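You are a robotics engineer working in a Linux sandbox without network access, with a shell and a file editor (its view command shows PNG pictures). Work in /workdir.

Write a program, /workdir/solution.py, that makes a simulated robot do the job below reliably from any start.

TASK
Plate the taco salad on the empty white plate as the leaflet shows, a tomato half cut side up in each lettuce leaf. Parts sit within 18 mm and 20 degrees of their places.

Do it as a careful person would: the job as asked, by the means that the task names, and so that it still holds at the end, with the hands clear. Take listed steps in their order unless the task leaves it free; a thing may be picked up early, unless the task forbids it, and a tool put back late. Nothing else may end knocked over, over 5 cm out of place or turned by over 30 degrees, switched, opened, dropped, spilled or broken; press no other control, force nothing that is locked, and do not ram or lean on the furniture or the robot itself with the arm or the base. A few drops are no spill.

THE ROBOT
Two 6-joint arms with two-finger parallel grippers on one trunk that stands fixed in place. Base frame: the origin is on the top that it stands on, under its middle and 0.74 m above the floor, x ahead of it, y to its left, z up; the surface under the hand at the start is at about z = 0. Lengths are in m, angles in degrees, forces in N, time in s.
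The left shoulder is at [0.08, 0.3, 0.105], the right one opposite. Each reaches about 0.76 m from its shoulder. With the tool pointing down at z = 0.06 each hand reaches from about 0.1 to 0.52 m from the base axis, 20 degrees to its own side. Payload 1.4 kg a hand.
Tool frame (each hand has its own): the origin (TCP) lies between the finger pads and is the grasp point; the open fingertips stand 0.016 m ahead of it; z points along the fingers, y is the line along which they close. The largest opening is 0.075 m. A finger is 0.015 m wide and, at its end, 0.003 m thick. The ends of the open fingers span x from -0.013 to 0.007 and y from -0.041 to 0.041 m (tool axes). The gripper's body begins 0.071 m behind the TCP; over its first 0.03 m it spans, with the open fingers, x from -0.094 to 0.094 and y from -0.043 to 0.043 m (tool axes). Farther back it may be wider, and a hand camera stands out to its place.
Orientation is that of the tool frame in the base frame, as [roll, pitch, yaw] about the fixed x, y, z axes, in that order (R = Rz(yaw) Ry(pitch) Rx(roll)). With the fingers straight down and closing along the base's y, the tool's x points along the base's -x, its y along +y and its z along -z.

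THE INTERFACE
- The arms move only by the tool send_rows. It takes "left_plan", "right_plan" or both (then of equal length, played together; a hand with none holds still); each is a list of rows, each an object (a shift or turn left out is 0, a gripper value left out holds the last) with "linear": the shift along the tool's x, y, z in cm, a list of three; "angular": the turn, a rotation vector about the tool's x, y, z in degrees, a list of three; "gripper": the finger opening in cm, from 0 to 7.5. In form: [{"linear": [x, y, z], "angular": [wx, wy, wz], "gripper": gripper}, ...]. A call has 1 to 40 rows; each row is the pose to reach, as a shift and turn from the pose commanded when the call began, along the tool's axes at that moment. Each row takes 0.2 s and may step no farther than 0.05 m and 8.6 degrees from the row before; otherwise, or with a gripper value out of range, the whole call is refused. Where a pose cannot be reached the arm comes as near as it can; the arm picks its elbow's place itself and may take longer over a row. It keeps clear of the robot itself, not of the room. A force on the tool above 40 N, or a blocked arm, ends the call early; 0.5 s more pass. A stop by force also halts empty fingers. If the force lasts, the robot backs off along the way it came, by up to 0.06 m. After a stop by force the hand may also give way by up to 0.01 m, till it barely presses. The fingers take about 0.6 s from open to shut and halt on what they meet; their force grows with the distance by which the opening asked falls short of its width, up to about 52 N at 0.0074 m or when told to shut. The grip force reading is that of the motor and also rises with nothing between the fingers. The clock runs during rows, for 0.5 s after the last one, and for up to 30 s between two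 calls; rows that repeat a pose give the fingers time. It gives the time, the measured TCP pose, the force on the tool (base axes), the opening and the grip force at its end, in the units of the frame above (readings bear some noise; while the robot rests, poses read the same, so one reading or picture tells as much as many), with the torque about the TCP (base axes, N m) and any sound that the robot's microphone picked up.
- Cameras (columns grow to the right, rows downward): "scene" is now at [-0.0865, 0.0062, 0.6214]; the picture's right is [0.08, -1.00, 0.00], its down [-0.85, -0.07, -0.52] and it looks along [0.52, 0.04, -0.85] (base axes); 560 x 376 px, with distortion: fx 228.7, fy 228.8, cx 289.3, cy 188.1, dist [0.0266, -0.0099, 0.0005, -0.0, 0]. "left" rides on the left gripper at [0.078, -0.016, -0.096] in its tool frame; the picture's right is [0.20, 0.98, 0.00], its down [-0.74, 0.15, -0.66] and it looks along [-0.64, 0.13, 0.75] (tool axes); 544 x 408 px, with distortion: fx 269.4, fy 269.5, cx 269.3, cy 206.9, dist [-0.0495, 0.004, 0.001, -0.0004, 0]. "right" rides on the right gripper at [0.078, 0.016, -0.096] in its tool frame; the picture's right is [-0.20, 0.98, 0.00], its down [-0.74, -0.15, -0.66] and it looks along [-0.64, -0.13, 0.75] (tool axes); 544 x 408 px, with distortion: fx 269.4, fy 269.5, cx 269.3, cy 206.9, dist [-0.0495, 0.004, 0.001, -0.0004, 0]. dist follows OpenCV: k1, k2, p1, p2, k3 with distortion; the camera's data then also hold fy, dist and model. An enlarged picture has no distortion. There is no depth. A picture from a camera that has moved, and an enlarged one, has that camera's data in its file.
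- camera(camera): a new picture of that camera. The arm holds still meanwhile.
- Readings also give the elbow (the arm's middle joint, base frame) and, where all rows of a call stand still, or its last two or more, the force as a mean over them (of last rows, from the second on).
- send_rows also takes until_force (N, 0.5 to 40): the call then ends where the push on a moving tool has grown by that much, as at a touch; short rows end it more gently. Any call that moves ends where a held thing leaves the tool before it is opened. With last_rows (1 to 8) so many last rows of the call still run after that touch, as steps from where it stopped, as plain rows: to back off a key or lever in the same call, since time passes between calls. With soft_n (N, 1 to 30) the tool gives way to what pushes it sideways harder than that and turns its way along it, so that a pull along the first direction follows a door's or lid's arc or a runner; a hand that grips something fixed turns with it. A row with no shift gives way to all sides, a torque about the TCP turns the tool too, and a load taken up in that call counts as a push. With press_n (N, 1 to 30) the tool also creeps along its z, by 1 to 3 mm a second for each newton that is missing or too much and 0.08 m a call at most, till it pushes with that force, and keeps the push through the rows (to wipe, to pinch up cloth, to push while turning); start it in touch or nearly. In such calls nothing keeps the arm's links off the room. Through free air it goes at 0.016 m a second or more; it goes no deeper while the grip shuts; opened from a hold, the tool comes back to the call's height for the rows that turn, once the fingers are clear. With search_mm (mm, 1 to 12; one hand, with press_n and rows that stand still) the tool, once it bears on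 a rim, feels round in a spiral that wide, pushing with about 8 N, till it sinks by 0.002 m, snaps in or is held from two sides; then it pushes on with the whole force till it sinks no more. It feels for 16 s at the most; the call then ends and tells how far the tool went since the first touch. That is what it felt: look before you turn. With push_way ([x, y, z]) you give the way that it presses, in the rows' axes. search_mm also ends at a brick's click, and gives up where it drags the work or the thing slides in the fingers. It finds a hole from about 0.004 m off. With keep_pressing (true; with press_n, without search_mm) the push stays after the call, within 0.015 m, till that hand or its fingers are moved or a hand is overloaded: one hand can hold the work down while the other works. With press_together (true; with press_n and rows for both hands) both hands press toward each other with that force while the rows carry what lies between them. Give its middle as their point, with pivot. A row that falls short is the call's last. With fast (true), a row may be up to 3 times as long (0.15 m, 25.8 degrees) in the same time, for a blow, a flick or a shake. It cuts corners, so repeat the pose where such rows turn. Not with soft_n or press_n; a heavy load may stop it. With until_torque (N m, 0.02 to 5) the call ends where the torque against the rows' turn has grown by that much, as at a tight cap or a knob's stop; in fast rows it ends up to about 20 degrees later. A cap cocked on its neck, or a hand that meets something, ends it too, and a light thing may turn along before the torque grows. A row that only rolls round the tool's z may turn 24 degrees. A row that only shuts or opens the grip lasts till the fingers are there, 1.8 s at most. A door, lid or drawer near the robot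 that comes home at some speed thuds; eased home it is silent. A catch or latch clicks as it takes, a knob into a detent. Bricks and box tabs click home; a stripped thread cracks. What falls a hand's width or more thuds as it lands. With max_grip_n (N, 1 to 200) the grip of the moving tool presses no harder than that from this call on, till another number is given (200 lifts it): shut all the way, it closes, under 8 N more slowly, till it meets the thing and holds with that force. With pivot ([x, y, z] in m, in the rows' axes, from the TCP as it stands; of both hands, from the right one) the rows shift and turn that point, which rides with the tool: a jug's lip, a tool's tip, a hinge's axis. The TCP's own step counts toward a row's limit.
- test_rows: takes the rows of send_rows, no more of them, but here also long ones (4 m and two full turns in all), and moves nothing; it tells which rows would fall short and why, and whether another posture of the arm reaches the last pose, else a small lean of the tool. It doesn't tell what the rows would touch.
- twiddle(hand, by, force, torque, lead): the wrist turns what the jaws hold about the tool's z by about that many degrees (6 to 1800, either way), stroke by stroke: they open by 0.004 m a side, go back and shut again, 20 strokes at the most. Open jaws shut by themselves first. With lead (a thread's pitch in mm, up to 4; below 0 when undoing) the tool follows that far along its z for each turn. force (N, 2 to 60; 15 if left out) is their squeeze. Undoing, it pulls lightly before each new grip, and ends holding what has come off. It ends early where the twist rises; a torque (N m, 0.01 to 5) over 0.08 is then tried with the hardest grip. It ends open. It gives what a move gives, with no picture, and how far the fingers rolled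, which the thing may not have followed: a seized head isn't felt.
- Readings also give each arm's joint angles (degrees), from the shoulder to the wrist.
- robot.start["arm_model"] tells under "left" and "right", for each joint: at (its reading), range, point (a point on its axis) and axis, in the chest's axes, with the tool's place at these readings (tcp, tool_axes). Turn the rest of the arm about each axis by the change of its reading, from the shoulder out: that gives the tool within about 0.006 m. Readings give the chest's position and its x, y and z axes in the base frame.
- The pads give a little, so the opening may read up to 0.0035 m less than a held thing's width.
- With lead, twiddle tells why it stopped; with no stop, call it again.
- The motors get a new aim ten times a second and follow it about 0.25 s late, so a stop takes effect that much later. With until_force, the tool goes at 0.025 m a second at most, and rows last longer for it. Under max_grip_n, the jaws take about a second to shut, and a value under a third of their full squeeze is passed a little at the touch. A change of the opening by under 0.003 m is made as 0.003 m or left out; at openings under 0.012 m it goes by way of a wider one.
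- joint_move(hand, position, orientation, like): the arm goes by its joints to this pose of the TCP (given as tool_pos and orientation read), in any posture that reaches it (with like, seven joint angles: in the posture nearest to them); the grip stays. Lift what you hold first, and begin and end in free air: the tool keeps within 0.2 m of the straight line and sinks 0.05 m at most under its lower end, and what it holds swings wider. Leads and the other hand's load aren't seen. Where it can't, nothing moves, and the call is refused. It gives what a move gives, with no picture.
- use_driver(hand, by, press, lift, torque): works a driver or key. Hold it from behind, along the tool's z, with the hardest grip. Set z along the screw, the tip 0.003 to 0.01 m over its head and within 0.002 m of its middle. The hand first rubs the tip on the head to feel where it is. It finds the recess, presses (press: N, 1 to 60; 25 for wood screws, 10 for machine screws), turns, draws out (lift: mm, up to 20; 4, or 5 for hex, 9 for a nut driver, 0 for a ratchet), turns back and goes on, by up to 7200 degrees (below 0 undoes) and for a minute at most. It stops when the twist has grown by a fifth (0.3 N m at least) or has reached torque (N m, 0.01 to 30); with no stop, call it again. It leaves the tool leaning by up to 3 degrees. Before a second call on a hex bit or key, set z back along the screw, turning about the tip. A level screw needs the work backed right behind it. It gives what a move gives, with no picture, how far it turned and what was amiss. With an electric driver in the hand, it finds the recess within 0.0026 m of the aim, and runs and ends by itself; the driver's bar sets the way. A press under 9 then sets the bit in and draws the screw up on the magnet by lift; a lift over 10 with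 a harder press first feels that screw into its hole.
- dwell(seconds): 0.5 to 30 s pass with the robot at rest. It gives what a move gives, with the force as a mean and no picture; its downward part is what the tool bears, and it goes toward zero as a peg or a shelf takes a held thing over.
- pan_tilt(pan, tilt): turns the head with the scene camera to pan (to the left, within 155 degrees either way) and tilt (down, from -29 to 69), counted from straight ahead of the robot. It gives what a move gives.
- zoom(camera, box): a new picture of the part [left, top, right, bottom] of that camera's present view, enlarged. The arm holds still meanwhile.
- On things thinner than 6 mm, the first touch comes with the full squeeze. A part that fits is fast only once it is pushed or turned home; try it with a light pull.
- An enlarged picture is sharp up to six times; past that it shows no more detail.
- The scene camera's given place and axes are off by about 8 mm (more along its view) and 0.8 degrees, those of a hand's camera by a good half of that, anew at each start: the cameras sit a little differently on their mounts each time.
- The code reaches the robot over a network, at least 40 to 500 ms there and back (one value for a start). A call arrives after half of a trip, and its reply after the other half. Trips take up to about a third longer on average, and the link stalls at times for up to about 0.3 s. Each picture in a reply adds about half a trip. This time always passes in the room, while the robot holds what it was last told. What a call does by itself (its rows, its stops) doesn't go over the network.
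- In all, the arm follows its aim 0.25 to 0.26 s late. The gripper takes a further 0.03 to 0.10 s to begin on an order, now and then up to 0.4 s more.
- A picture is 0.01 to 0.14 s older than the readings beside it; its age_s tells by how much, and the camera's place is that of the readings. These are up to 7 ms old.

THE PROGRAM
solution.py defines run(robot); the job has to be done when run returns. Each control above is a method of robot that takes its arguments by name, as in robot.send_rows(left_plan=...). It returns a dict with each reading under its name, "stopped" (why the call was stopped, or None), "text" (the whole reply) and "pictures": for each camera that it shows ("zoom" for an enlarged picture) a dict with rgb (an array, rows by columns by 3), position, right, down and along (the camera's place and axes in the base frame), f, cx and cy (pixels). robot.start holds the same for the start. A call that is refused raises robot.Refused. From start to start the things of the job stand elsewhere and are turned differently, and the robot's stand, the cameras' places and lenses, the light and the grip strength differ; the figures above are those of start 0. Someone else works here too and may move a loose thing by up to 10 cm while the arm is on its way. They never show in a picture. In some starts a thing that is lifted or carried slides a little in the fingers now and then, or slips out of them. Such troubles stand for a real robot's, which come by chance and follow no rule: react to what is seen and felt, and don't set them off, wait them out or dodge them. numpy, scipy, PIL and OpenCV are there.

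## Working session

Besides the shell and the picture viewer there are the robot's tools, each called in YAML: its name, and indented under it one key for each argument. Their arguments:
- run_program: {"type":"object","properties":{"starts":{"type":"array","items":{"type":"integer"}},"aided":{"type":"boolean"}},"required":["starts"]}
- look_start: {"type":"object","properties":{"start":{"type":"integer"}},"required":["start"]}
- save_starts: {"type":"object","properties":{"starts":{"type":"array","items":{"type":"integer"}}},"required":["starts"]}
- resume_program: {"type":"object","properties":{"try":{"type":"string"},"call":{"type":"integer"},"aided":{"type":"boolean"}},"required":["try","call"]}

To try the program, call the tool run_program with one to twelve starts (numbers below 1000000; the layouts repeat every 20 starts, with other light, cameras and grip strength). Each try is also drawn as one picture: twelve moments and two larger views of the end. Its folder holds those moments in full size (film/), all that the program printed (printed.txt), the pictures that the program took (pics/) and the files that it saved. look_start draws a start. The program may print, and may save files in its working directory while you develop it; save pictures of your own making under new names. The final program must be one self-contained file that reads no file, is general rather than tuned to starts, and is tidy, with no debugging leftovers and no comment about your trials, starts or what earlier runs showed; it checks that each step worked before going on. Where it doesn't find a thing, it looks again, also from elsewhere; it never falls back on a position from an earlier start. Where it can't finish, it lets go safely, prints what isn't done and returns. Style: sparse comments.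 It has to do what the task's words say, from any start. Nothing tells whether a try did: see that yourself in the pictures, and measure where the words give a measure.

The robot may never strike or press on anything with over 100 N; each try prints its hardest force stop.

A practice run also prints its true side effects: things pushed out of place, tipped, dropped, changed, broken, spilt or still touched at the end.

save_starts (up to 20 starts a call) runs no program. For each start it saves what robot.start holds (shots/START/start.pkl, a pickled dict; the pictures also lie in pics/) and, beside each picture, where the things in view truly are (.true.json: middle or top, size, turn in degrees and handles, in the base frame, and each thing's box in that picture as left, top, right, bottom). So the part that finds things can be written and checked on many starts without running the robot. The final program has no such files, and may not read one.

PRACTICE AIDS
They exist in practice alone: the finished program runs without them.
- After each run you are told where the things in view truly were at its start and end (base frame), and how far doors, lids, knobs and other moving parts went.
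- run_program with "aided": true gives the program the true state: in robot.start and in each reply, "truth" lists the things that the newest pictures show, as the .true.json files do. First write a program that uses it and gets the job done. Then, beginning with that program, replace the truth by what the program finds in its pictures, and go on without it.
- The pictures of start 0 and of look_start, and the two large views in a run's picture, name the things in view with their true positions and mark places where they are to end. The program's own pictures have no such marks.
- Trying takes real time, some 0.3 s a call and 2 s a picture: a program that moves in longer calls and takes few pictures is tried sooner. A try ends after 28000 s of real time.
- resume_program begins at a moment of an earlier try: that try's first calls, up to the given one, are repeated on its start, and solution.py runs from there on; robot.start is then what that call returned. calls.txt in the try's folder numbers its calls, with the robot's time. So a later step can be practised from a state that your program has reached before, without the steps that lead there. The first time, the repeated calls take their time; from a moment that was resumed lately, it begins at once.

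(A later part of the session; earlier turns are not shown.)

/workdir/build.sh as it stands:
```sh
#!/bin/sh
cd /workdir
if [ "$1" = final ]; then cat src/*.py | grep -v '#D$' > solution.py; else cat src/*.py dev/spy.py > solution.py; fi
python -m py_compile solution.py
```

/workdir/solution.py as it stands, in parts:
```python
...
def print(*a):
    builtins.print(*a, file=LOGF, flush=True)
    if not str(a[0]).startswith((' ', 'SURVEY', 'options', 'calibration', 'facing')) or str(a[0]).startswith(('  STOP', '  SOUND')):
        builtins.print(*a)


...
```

```bash
cd /workdir; ./build.sh final; sed -n 1,120p src/a_base.py; cat src/c_vision.py | grep -v '#D$'
```

```text
"""Plates the taco salad as the leaflet shows."""
import contextlib
import copy

import cv2
import numpy as np
from scipy.optimize import least_squares
from scipy.spatial.transform import Rotation

DEG = np.pi / 180
UP = np.array([0.0, 0.0, 1.0])
DOWN = np.diag([-1.0, 1.0, -1.0])


# ---------------------------------------------------------------- geometry

def rot(vector):
    vector = np.asarray(vector, float)
    if vector.ndim == 1:
        return cv2.Rodrigues(vector)[0]
    return Rotation.from_rotvec(vector).as_matrix()


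def rotvec(matrix):
    return Rotation.from_matrix(matrix).as_rotvec()


def rot_z(angle):
    return rot(np.multiply.outer(angle, UP))


def pose(R=None, p=(0.0, 0.0, 0.0)):
    R, p = np.eye(3) if R is None else R, np.asarray(p, float)
    T = np.zeros(np.broadcast_shapes(R.shape[:-2], p.shape[:-1]) + (4, 4))
    T[..., :3, :3], T[..., :3, 3], T[..., 3, 3] = R, p, 1.0
    return T


def inv(T):
    return np.linalg.inv(T)


def apply(T, points):
    moved = points @ T[..., :3, :3].swapaxes(-1, -2)
    return moved + (T[:3, 3] if T.ndim == 2 else T[..., None, :3, 3])


def shifted(T, by):
    return pose(p=by) @ T


def nudged(T, x):
    """T shifted by x[:3] and turned about its own origin by x[3:6], both in base axes."""
    return pose(rot(x[..., 3:6]) @ T[:3, :3], T[:3, 3] + x[..., :3])


def wrap(angle, period=2 * np.pi):
    return (angle + period / 2) % period - period / 2


def heading(angle):
    return np.stack([np.cos(angle), np.sin(angle), np.zeros_like(angle)], -1)


def swing(axis):
    """The shortest turn that takes the vertical to this axis."""
    across = np.cross(UP, axis)
    size = np.linalg.norm(across, axis=-1, keepdims=True)
    return across / np.maximum(size, 1e-9) * np.arctan2(size, axis[..., 2:])


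def tilt_of(T):
    return np.arccos(np.clip(T[..., 2, 2], -1, 1))


def yaw_of(T):
    R = rot(-swing(T[:3, 2])) @ T[:3, :3]
    return np.arctan2(R[1, 0], R[0, 0])


def levelled(T):
    return pose(rot_z(yaw_of(T)), T[:3, 3])


def turn_from(T, poses):
    return 0.0 if T is None else np.linalg.norm(rotvec(poses[..., :3, :3] @ T[:3, :3].T), axis=-1)


def gap(a, b):
    """The distance between two poses, seen from above."""
    return np.linalg.norm(a[:2, 3] - b[:2, 3])


def ring(a, z, b=None, count=48):
    t = np.linspace(0, 2 * np.pi, count, endpoint=False)
    return np.stack([a * np.cos(t), (a if b is None else b) * np.sin(t), np.full(count, z)], 1)


class View:
    """A picture with its camera's lens and pose."""
    height_doubt = 0  #D

    def __init__(self, picture, white=None):
        self.rgb, self.white = picture['rgb'], white
        self.size = np.array(self.rgb.shape[1::-1])
        self.focal = np.array([picture['f'], picture.get('fy', picture['f'])])
        self.centre = np.array([picture['cx'], picture['cy']])
        self.dist = np.array(picture.get('dist', np.zeros(5)), float)
        axes = np.array([picture['right'], picture['down'], picture['along']]).T
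        self.given = self.T = pose(rot(rotvec(axes)), picture['position'])
        self.blocked, self.height_doubt = np.zeros(self.rgb.shape[:2], bool), 0.0

    def flat(self, points, T=None):
        """Base-frame points on the camera's image plane at unit depth."""
        T = self.T if T is None else T
        local = (points - T[:3, 3]) @ T[:3, :3]
        return local[..., :2] / np.maximum(local[..., 2:], 0.01)

    def project(self, points, T=None):
        xy = self.flat(points, T)


# ------------------------------------------------------------------ shapes

def lime_skin(along, arc):
    x, turn = (v.ravel() for v in np.meshgrid(along, arc))
    radius = 0.0245 * np.sqrt(1 - (x / 0.029) ** 2)
    normals = np.stack([x * 0.64, radius * np.cos(turn), radius * np.sin(turn)], 1)
    return np.stack([x, normals[:, 1] - 0.012, normals[:, 2] - 0.012], 1), normals / 0.024


def lime_flesh():
    side = np.array([[x, -0.012, z] for x in np.linspace(-0.016, 0.016, 5) for z in (-0.009, -0.002, 0.004)])
    ends = np.array([[x, y, z] for x in (-0.021, 0.021) for y, z in ((-0.009, -0.009), (-0.009, 0), (0, -0.009))])
    normals = [[0, -1, 0]] * len(side) + [[0, 0, -1]] * len(side) + (np.sign(ends) * [1, 0, 0]).tolist()
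    return np.vstack([side, side[:, [0, 2, 1]], ends]), np.array(normals)


def patch(z, *radii):
    points = np.vstack([ring(radius, z, count=12) for radius in radii])
    return points, np.tile(UP, (len(points), 1))


def tomato_red():
    face, up = patch(0.008, 0.0135)
    skin = np.vstack([ring(np.cos(t), -np.sin(t), count=8) for t in (0.3, 0.7, 1.1)])
    return np.vstack([face, 0.008 * UP + 0.0135 * skin]), np.vstack([up, skin])


RIM = ring(0.0548 + 0.0042 * np.cos(np.arange(80) * np.pi / 5), 0.0265, count=80)
POT = np.vstack([ring(0.0225, 0.015, count=24), ring(0.0215, -0.015, count=24)])
POT_LIPS = ring(0.0221, 0.015, count=32), ring(0.0194, 0.0148, count=32)
SHAPES = {
    'bowl': np.vstack([RIM, ring(0.047, 0.0), ring(0.032, -0.027)]),
    'leaf': np.vstack([ring(0.0424, 0.0103, 0.0231, 40), ring(0.037, -0.002, 0.0205, 24),
                       ring(0.022, -0.0105, 0.012, 12)]),
    'tomato': np.vstack([ring(0.0153, 0.008, count=32),
                         *(ring(0.0146 * np.cos(t), 0.008 - 0.0164 * np.sin(t), count=20)
                           for t in (0.3, 0.6, 0.9, 1.2, 1.5))]),
    'sour cream': POT,
    'salsa': POT,
    'lime': np.vstack([lime_skin(np.linspace(-0.021, 0.021, 11), np.linspace(0, np.pi / 2, 8))[0],
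                       [[-0.021, -0.012, -0.012], [0.021, -0.012, -0.012]]]),
}
OUTLINES = {'leaf': 'leafy', 'lime': 'leafy', 'tomato': 'ripe'}
BLEED = 0.00035
LIPS = {'salsa': ('dark', 'ripe'), 'sour cream': ('blue', 'blue')}
MARKS = {
    'leaf': [('leafy', patch(0.002, 0.006, 0.015))],
    'lime': [('skin', lime_skin(np.linspace(-0.017, 0.017, 5), np.linspace(0.2, 1.37, 5))), ('flesh', lime_flesh())],
    'tomato': [('core', patch(0.008, 0.0015)), ('red', tomato_red())],
    'salsa': [('black', patch(0.015, 0.0212)), ('ripe', patch(0.012, 0.006, 0.014))],
    'sour cream': [('blue', patch(0.015, 0.0212)), ('white', patch(0.012, 0.006, 0.014))],
}
LIMITS = {'bowl': 0.48, 'leaf': 0.28, 'lime': 0.2, 'tomato': 0.4, 'salsa': 0.36, 'sour cream': 0.28}


# ------------------------------------------------------------------ vision

WAYS = ring(1, 0, count=28)[:, :2].astype(np.float32)
RANDOM = np.random.default_rng(0)


def grown(mask, by):
    size = 2 * max(int(round(by)), 0) + 1
    return cv2.dilate(mask.astype(np.uint8), cv2.getStructuringElement(cv2.MORPH_ELLIPSE, (size, size))) > 0


def shrunk(mask, by):
    return ~grown(~mask, by)


def filled(mask):
    mask = mask.astype(np.uint8)
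    contours = cv2.findContours(mask, cv2.RETR_EXTERNAL, cv2.CHAIN_APPROX_SIMPLE)[0]
    return cv2.drawContours(mask, contours, -1, 1, -1) > 0


def blobs(mask, least=1):
    count, labels, stats, _ = cv2.connectedComponentsWithStats(mask.astype(np.uint8))
    return [labels == i for i in range(1, count) if stats[i, cv2.CC_STAT_AREA] >= least]


def touching(mask, seeds):
    labels = cv2.connectedComponents(mask.astype(np.uint8))[1]
    return np.isin(labels, labels[seeds & mask])


def depth_inside(mask):
    return cv2.distanceTransform(mask.astype(np.uint8), cv2.DIST_L2, cv2.DIST_MASK_PRECISE)


def blurred(field, sigma):
    return cv2.GaussianBlur(field.astype(np.float32), (0, 0), max(sigma, 0.5))


def sample(field, pixels):
    flat = pixels.reshape(-1, pixels.shape[-2], 2).astype(np.float32)
    return cv2.remap(field, flat, None, cv2.INTER_LINEAR, borderValue=np.nan).reshape(pixels.shape[:-1])


def colours(view, scale):
    """Masks of the colours that tell the things apart; scale is in pixels a metre."""
    balanced = blurred(view.rgb, 0.0003 * scale) / view.white.astype(np.float32)
    hue, sat, value = cv2.split(cv2.cvtColor(balanced, cv2.COLOR_RGB2HSV))
    hue = np.where(hue > 320, hue - 360, hue)
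    green = (hue > np.where(sat > 0.55, 47, 57)) & (hue < 150) & (value > 0.1) & ~view.blocked
    green &= sat > np.interp(value, (0.1, 0.2, 0.3, 0.6), (0.75, 0.45, 0.38, 0.17))
    lit = (value > 0.2) & ~view.blocked
    browns = hue[lit & (sat > 0.4) & (hue < 50) & ~grown(lit & (sat > 0.55) & (hue < 24), 0.006 * scale)]
    # From close by, red is taken to reach nearly up to the browns round it: a cut face seen aslant looks orange.
    close = view.T[2, 3] < 0.35 and len(browns) > 500
    red = lit & (sat > 0.55) & (hue < (np.clip(np.percentile(browns, 1) - 6, 24, 28) if close else 24))
    pink = lit & (sat > 0.24) & (hue < 19)
    glare = (np.abs(hue) < 14) & (sat > 0.09) & (sat < 0.55) & (value > 0.9) & ~view.blocked
    ripe = filled(touching(red | pink | glare, red | glare & pink))
    pale = blurred(balanced[..., 2] / (balanced[..., 0] + 0.01), 0.0007 * scale)
    skin = green & (sat > 0.7) & (hue > 72)
    nested = grown(touching(ripe, grown(green, 0.003 * scale)), 0.0015 * scale)
    return {
        'green': green,
        'leafy': filled(green | nested),
        'lit leafy': filled(green & (value > 0.18) | nested),
        'skin': skin,
        'flesh': green & ~skin,
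        'red': red | glare,
        'ripe': ripe,
        'scarlet': red & (hue > 10.5) & (sat > 0.7),
        'core': shrunk(ripe, 0.001 * scale) & (pale > np.percentile(pale[red] if red.any() else 1, 25) + 0.08),
        'blue': (hue > 190) & (hue < 250) & (sat > 0.25) & (value > 0.08),
        'dark': (balanced[..., 1] < 0.18) | ripe,
        'black': ~red & (value < 0.3),
        'meat': blurred(balanced[..., 1], 0.001 * scale) < 0.25,
        'white': (sat < 0.24) & (value > 0.3),
        'wood': (hue > 26) & (hue < 50) & (sat > 0.4),
    }


def search(cost, T, spread, rounds=18, count=160):
    """The cheapest pose near T, by drawing poses ever closer round the best ones."""
    mean, cover, spread = np.zeros(6), np.eye(6), np.array(spread)
    for _ in range(rounds):
        drawn = RANDOM.multivariate_normal(mean, cover, count, method='cholesky')
        best = drawn[np.argsort(cost(nudged(T, drawn * spread)))[:count // 8]]
        cover = 0.35 * cover + 0.65 * (best - mean).T @ (best - mean) / len(best) + 1e-8 * np.eye(6)
        mean = best.mean(0)
    return nudged(T, mean * spread)


class Matcher:
    """Tells how badly poses of a part fit a view: 0 is a perfect fit, 1 is none."""

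    def __init__(self, view, near):
        self.view, self.lenient = view, False
        self.scale = view.focal[0] / max((near - view.T[:3, 3]) @ view.T[:3, 2], 0.05)
        self.masks = colours(view, self.scale)
        red, green, blue = cv2.split(np.log(blurred(view.rgb, 0.0004 * self.scale) + 4))
        self.whole = {'tan': red - blue, 'light': red + green}
        self.hide([])

    def hide(self, parts):
        """Leaves out what these parts cover."""
        self.hidden, self.fields = self.view.blocked.copy(), {}
        for part in parts:
            self.hidden |= grown(self.view.cover(part.points), 0.001 * self.scale)

    def field(self, name):
        """The distance into a mask in metres; not a number where the view is blocked."""
        if name not in self.whole:
            mask = self.masks[name]
            signed = np.where(mask, depth_inside(mask) - 0.5, 0.5 - depth_inside(~mask)) / self.scale
            self.whole[name] = np.clip(signed, -1, 1)
        if name not in self.fields:
            self.fields[name] = np.where(self.hidden, np.nan, self.whole[name]).astype(np.float32)
        return self.fields[name]

    def at(self, name, T, points):
        return sample(self.field(name), self.view.project(apply(T, points)))

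    def eye(self, T):
        return (inv(T) @ self.view.T[:, 3])[:, :3]

    def mean(self, costs, weights=1.0):
        seen = np.isfinite(costs) * weights
        unseen = 0.3 + (0 if self.lenient else (weights - seen).sum(1))
        return ((np.nan_to_num(costs) * seen).sum(1) + 0.25 * unseen) / (seen.sum(1) + unseen)

    def in_sight(self, kind, T):
        """The share of the part that this view would show."""
        return np.isfinite(self.at('light', T, SHAPES[kind])).mean(-1)

    def verdict(self, kind, T):
        """The misfit of what can be seen, in units of the most that a true match has."""
        self.lenient = True
        misfit = self.misfit(kind, T[None])[0]
        self.lenient = False
        return misfit / LIMITS[kind]

    def misfit(self, kind, T):
        if kind == 'bowl':
            return self.bowl_misfit(T)
        off, weights = self.lip_offsets(kind, T) if kind in LIPS else self.outline_offsets(kind, T)
        total = self.mean(np.tanh(np.hypot(off, 0.0003) / 0.003) - 0.1, weights)
        for name, (points, normals) in MARKS[kind]:
            rays = self.eye(T)[:, None] - points
            facing = np.clip(3 * (rays * normals).sum(2) / np.linalg.norm(rays, axis=2) - 0.3, 0, 1)
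            total += 0.25 * self.mean(0.5 - 0.5 * np.tanh(self.at(name, T, points) / 0.0007 + 0.5), facing)
        return total

    def outline_offsets(self, kind, T):
        pixels = self.view.project(apply(T, SHAPES[kind])).astype(np.float32)
        corners = np.take_along_axis(pixels, (pixels @ WAYS.T).argmax(1)[..., None], 1)
        sides = np.roll(corners, 1, 1) - corners
        lengths = np.tile(np.linalg.norm(sides, axis=2), 3) + 1e-6
        outline = np.hstack([corners + share * sides for share in (0.1, 0.5, 0.9)])
        off = sample(self.field(OUTLINES[kind]), outline) - BLEED
        if OUTLINES[kind] == 'leafy':
            # Very dark green may as well be the part's shadow.
            off = np.minimum(off, np.maximum(sample(self.field('lit leafy'), outline) - BLEED, 0.2 * off))
        return off, lengths / lengths.mean(1, keepdims=True)

    def lip_offsets(self, kind, T):
        """A pot's lip shows its outer edge on the far side and its inner edge on the near side."""
        outer, inner = (self.at(name, T, points) for name, points in zip(LIPS[kind], POT_LIPS))
        towards = self.eye(T)[:, :2] / np.linalg.norm(self.eye(T)[:, :2], axis=1, keepdims=True)
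        return np.where(towards @ POT_LIPS[0][:, :2].T > 0.007, inner, outer), 1.0

    def bowl_misfit(self, T):
        eye = self.eye(T)[:, None]

        def open_to_view(points):
            crossing = points + (eye - points) * (0.0265 - points[:, 2:]) / (eye[..., 2:] - points[:, 2:])
            return np.clip((0.052 - np.linalg.norm(crossing[..., :2], axis=2)) / 0.004, 0, 1)

        filling = np.vstack([ring(radius, 0.003, count=24) for radius in (0.024, 0.034, 0.041)])
        lettuce = filling[:48][filling[:48, 0] > 0.004] + 0.009 * UP
        meat = filling[filling[:, 0] < -0.008] + 0.002 * UP
        inside = lambda name, points: 0.5 + 0.5 * np.tanh(self.at(name, T, points) / 0.002)
        total = 0.3 * self.mean(np.abs(open_to_view(lettuce) - inside('green', lettuce)))
        total += 0.3 * self.mean(np.abs(open_to_view(meat) - inside('meat', meat)))
        total += 0.3 * self.mean(np.maximum(inside('meat', RIM), inside('green', RIM)))
        if self.lenient:
            total += 0.4 * np.maximum(self.mean(1 - inside('meat', meat), open_to_view(meat)) - 0.4, 0)
            shown = self.mean(open_to_view(filling) * np.maximum(inside('meat', filling), inside('green', filling)))
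            total += 3 * np.maximum(0.2 - shown, 0)
        pixels = self.view.project(apply(T, RIM))
        along = np.roll(pixels, -1, 1) - np.roll(pixels, 1, 1)
        across = along[..., ::-1] * [-1, 1] * self.scale / (np.linalg.norm(along, axis=2, keepdims=True) + 1e-9)
        beside = lambda name, by: sample(self.field(name), pixels + across * by)
        step = sum(beside('tan', -by) - beside('tan', by) for by in (0.0015, 0.004))
        ridge = 2 * beside('light', 0) - beside('light', 0.0025) - beside('light', -0.0025)
        rays = eye - RIM
        skyline = np.clip(2.5 - (rays[..., :2] * RIM[:, :2]).sum(2) / (0.011 * rays[..., 2]), 0, 1)
        total += 0.3 * self.mean(0.5 - 0.5 * np.tanh(step / 0.6), skyline)
        return total + 0.3 * self.mean(0.5 - 0.5 * np.tanh(ridge / 0.6))
```

```bash
cd /workdir; cat src/d_calib.py | grep -v '#D$'; python - <<'E'
import ast,re
src=open('/workdir/solution.py').read(); t=ast.parse(src)
names=set()
for n in ast.walk(t):
    if isinstance(n,(ast.FunctionDef,ast.ClassDef)): names.add(n.name)
    elif isinstance(n,ast.Import): names|={a.asname or a.name for a in n.names}
    elif isinstance(n,ast.ImportFrom): names|={a.name for a in n.names}
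    elif isinstance(n,ast.Name) and isinstance(n.ctx,ast.Store): names.add(n.id)
    elif isinstance(n,ast.Attribute) and isinstance(n.ctx,ast.Store): names.add(n.attr)
print('used once:',[n for n in names if len(re.findall(r'\b'+re.escape(n)+r'\b',src))<2])
E
```

```text
# ------------------------------------------------ plate, leaflet, calibration

FLOOR, BOARD = 0.006, 0.007
PLATE_RIM = ring(0.146, 0.0225, count=144)
SHEET = np.array([[0.0, 0.21, 0.003], [0.0, -0.21, 0.003], [0.146, -0.21, 0.266], [0.146, 0.21, 0.266]])
FINGERTIPS = np.array([[0.004, -0.0397, 0.016], [0.004, 0.0397, 0.016]])


def best_on_grid(score, centre, steps, counts):
    axes = [c + s * np.arange(-n, n + 1) for c, s, n in zip(centre, steps, counts)]
    grid = np.stack(np.meshgrid(*axes), -1).reshape(-1, len(axes))
    scores = np.concatenate([score(part) for part in np.array_split(grid, len(grid) // 4000 + 1)])
    return grid[scores.argmax()], scores.max()


def woodiness(view):
    """High on wood, low on china; not a number on food and on the robot's dark parts."""
    white = view.white
    if white is None:
        white = np.median(view.rgb[view.rgb[..., 2] >= np.percentile(view.rgb[..., 2], 92)], 0)
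    red, green, blue = cv2.split(blurred(view.rgb, 0.8) / white.astype(np.float32))
    other = (np.maximum(red, blue) < 0.24) | (green > 1.12 * red) & (green > 1.2 * blue) | (red > 2.1 * green)
    return np.where(grown(other, 2) | view.blocked, np.nan, (red - blue) / (red + blue + 0.06))


def rim_edges(view, T, plate, reach):
    """Points of the plate's rim, with where they show in the picture and the edge's normal there."""
    points = (PLATE_RIM + plate)[(PLATE_RIM + plate - T[:3, 3]) @ T[:3, 2] > 0.04]
    pixels = view.project(points, T)
    along = view.project(points + np.cross(UP, points - plate) * 0.01, T) - pixels
    normals = along[:, ::-1] * [-1, 1] / (np.linalg.norm(along, axis=1, keepdims=True) + 1e-9)
    steps = np.arange(-reach - 1.25, reach + 1.3, 0.25)
    profile = sample(woodiness(view), pixels[:, None] + steps[:, None] * normals[:, None])
    rise = np.nan_to_num(profile[:, 10:] - profile[:, :-10])
    found = rise.max(1) > 0.12
    return points[found] - plate, (pixels + steps[rise.argmax(1) + 5, None] * normals)[found], normals[found]


def rim_misfit(view, T, plate, edges):
    points, pixels, normals = edges
    return ((view.project(points + plate, T) - pixels) * normals).sum(1)


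def find_rim(view):
    """The plate's middle on the table and the edges of its rim. The camera may be nearer or farther than given."""
    field = woodiness(view)

    def score(spots):
        inner, outer = (sample(field, view.project(np.c_[spots, np.zeros(len(spots))][:, None]
                                                   + ring(r, 0.0225, count=36))) for r in (0.137, 0.156))
        return np.nan_to_num(np.clip(outer - inner, -0.2, 0.2)).mean(1)

    xy, strength = best_on_grid(score, (0.36, 0.0), (0.006, 0.006), (48, 64))
    if strength < 0.08:
        return None, None
    spot, eye = np.r_[xy, 0], view.T[:3, 3] - PLATE_RIM.mean(0)
    for reach in np.array([0.015, 0.007, 0.004]) * view.focal[0] / np.linalg.norm(spot - eye):
        edges = rim_edges(view, view.T, spot, reach)
        spot = least_squares(lambda p: np.r_[rim_misfit(view, view.T, p, edges), p[2] / 0.02], spot, loss='soft_l1').x
    return (eye + (spot - eye) * eye[2] / (eye - spot)[2], edges) if len(edges[0]) > 50 else (None, None)


def find_leaflet(view, plate):
    """The pose of the middle of the leaflet's foot, with x away from the reader, or None."""
    blue = np.log(cv2.GaussianBlur(view.rgb[..., 2].astype(np.float32), (0, 0), 0.8) + 5)
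    sides = np.roll(SHEET, -1, 0) - SHEET
    outline = (SHEET + np.linspace(0.05, 0.95, 12)[:, None, None] * sides).reshape(-1, 3)
    inward = np.tile(np.roll(sides / np.linalg.norm(sides, axis=1, keepdims=True), -1, 0), (12, 1))

    def contrast(rows, band):
        turn = rot_z(rows[:, 2])
        T = pose(turn, plate) @ pose(rot(np.outer(rows[:, 3], [0, 1, 0])), rows[:, :3] * [1, 1, 0])
        inner, outer = (sample(blue, view.project(apply(T, outline + side * band * inward))) for side in (1, -1))
        return np.nan_to_num(np.tanh((inner - outer) / 0.35)).mean(1)

    best, _ = best_on_grid(lambda rows: contrast(rows, 0.01),
                           (0.2, 0, 0, 0), (0.012, 0.015, 4 * DEG, 0), (11, 11, 18, 0))
    for step in (0.004, 0.002, 0.001):
        best, strength = best_on_grid(lambda rows: contrast(rows, 0.003 + step), best,
                                      step * np.array([1, 1, 4, 5]), (5, 4, 4, 3))
    return pose(rot_z(best[2]), plate) @ pose(p=best[:3] * [1, 1, 0]) if strength > 0.45 else None


def table_direction(view, near):
    """The direction square to the table's long edges, close to this one."""
    wood = colours(view, 300)['wood']
    edge = view.on_level(np.argwhere(wood & ~shrunk(wood, 1))[:, ::-1], 0)
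    angles = near + np.arange(-7, 7.1, 0.25) * DEG
    counts = np.array([[np.histogram(edge @ way, np.arange(-1 + phase, 1 + phase - 0.003, 0.006))[0]
                        for phase in (0, 0.002, 0.004)] for way in heading(angles)])
    return angles[(counts ** 3).sum((1, 2)).argmax()]


def fingertips(view, T):
    """Where the tips of the open fingers show against the plate, given the camera's pose in the tool frame."""
    grey = cv2.GaussianBlur(view.rgb.max(2).astype(np.float32), (0, 0), 0.7)
    tips = np.full((2, 2), np.nan)
    for tip, (u, v) in zip(tips, view.project(FINGERTIPS, T).astype(int)):
        window = grey[v - 35:v + 50, u - 35:u + 35]
        dark = window < (np.percentile(window, 3) + np.median(window)) / 2 - 0.1 * np.median(window)
        fingers = [blob for blob in blobs(dark, 60) if blob[-1].any() and not blob[0].any()]
        if fingers:
            rows, columns = np.nonzero(max(fingers, key=np.sum))
            tip[:] = columns[rows <= rows.min() + 2].mean() + u - 35, rows.min() - 0.5 + v - 35
    return tips


def match_rim(view, plate, tcp, spread, reaches):
    """The plate's rim in a hand's picture, and the shift and turn of the hand that explain it."""
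    def moved(x):
        return nudged(pose(p=tcp), x) @ pose(p=-tcp) @ view.T

    x, spread = np.zeros(6), np.repeat(spread, (2, 1, 3))
    for reach in reaches:
        edges = rim_edges(view, moved(x), plate, reach)
        x = least_squares(lambda x: np.r_[rim_misfit(view, moved(x), plate, edges) / 3, x / spread / 3], x,
                          loss='cauchy', f_scale=max(reach / 15, 0.25), x_scale=spread, ftol=1e-3).x
    return edges, least_squares(lambda x: np.r_[rim_misfit(view, moved(x), plate, edges) / 3, x / spread], x,
                                x_scale=spread, ftol=1e-3).x


def plate_colour(view, plate):
    inside = view.cover(ring(0.1, FLOOR) + plate)
    bright = view.rgb.max(2) > 0.7 * np.percentile(view.rgb.max(2)[inside], 80)
    return np.median(view.rgb[inside & bright], 0)


def calibrate(head, rounds):
    """Fits the joints' offsets and the cameras' seats to the plate's rim and the fingertips.

    A round is an arm, its views of the plate with the poses read, and a view from the head."""
    data = []
    for arm, shots, overview in rounds:
        plate, rim = find_rim(overview)
        tips = np.nanmedian([fingertips(view, inv(read) @ view.given) for view, read in shots], 0)
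        edges = [match_rim(view, plate, read[:3, 3], (0.02, 0.02, 0.15), (45, 30, 20, 10, 5, 3))[0]
                 for view, read in shots]
        data.append((plate, tips, rim, edges))
    per_arm = np.repeat([0.1, 0.035, 0.004, 0.007], [2, 6, 3, 3])
    spread = np.r_[0.005, 0.005, 0.012, [0.01] * 3, np.tile(per_arm, len(rounds))]

    def misfit(x):
        result = [x / spread]
        for (arm, shots, overview), (plate, tips, rim, edges), y in zip(rounds, data, x[6:].reshape(-1, 14)):
            plate, seat = plate + [y[0], y[1], 0], nudged(arm.mount, y[8:]) @ inv(arm.mount)
            T = head.view.given @ nudged(np.eye(4), x[:6]) @ inv(head.view.given) @ overview.given
            result.append(rim_misfit(overview, T, plate, rim) * 60 / overview.focal[0])
            for (view, read), seen in zip(shots, edges):
                T = arm.true_pose(read, y[2:8]) @ seat @ inv(read) @ view.given
                result.append(rim_misfit(view, T, plate, seen) * 0.1)
            result.append(np.nan_to_num(view.project(FINGERTIPS, seat @ inv(read) @ view.given) - tips).ravel())
        return np.concatenate(result)

    fit = least_squares(misfit, np.zeros(len(spread)), x_scale=spread, loss='soft_l1', ftol=1e-4)
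    head.seat = nudged(np.eye(4), fit.x[:6])
    for (arm, _, _), y in zip(rounds, fit.x[6:].reshape(-1, 14)):
        arm.offsets, arm.seat = y[2:8], nudged(arm.mount, y[8:]) @ inv(arm.mount)
used once: ['run']
```

```bash
cd /workdir; ./build.sh final; awk 'length>120' solution.py; grep -n "[^.]log(\|keep_view\|Spy\|truth\|DROPS\|BLOB\|open(\|#D" solution.py; cp solution.py dev/final_097.py; rm -rf dev/src_097; cp -r src dev/src_097; md5sum solution.py
```

```text
a0e2208fe6293fe18285807fc45fd3b8  solution.py
```

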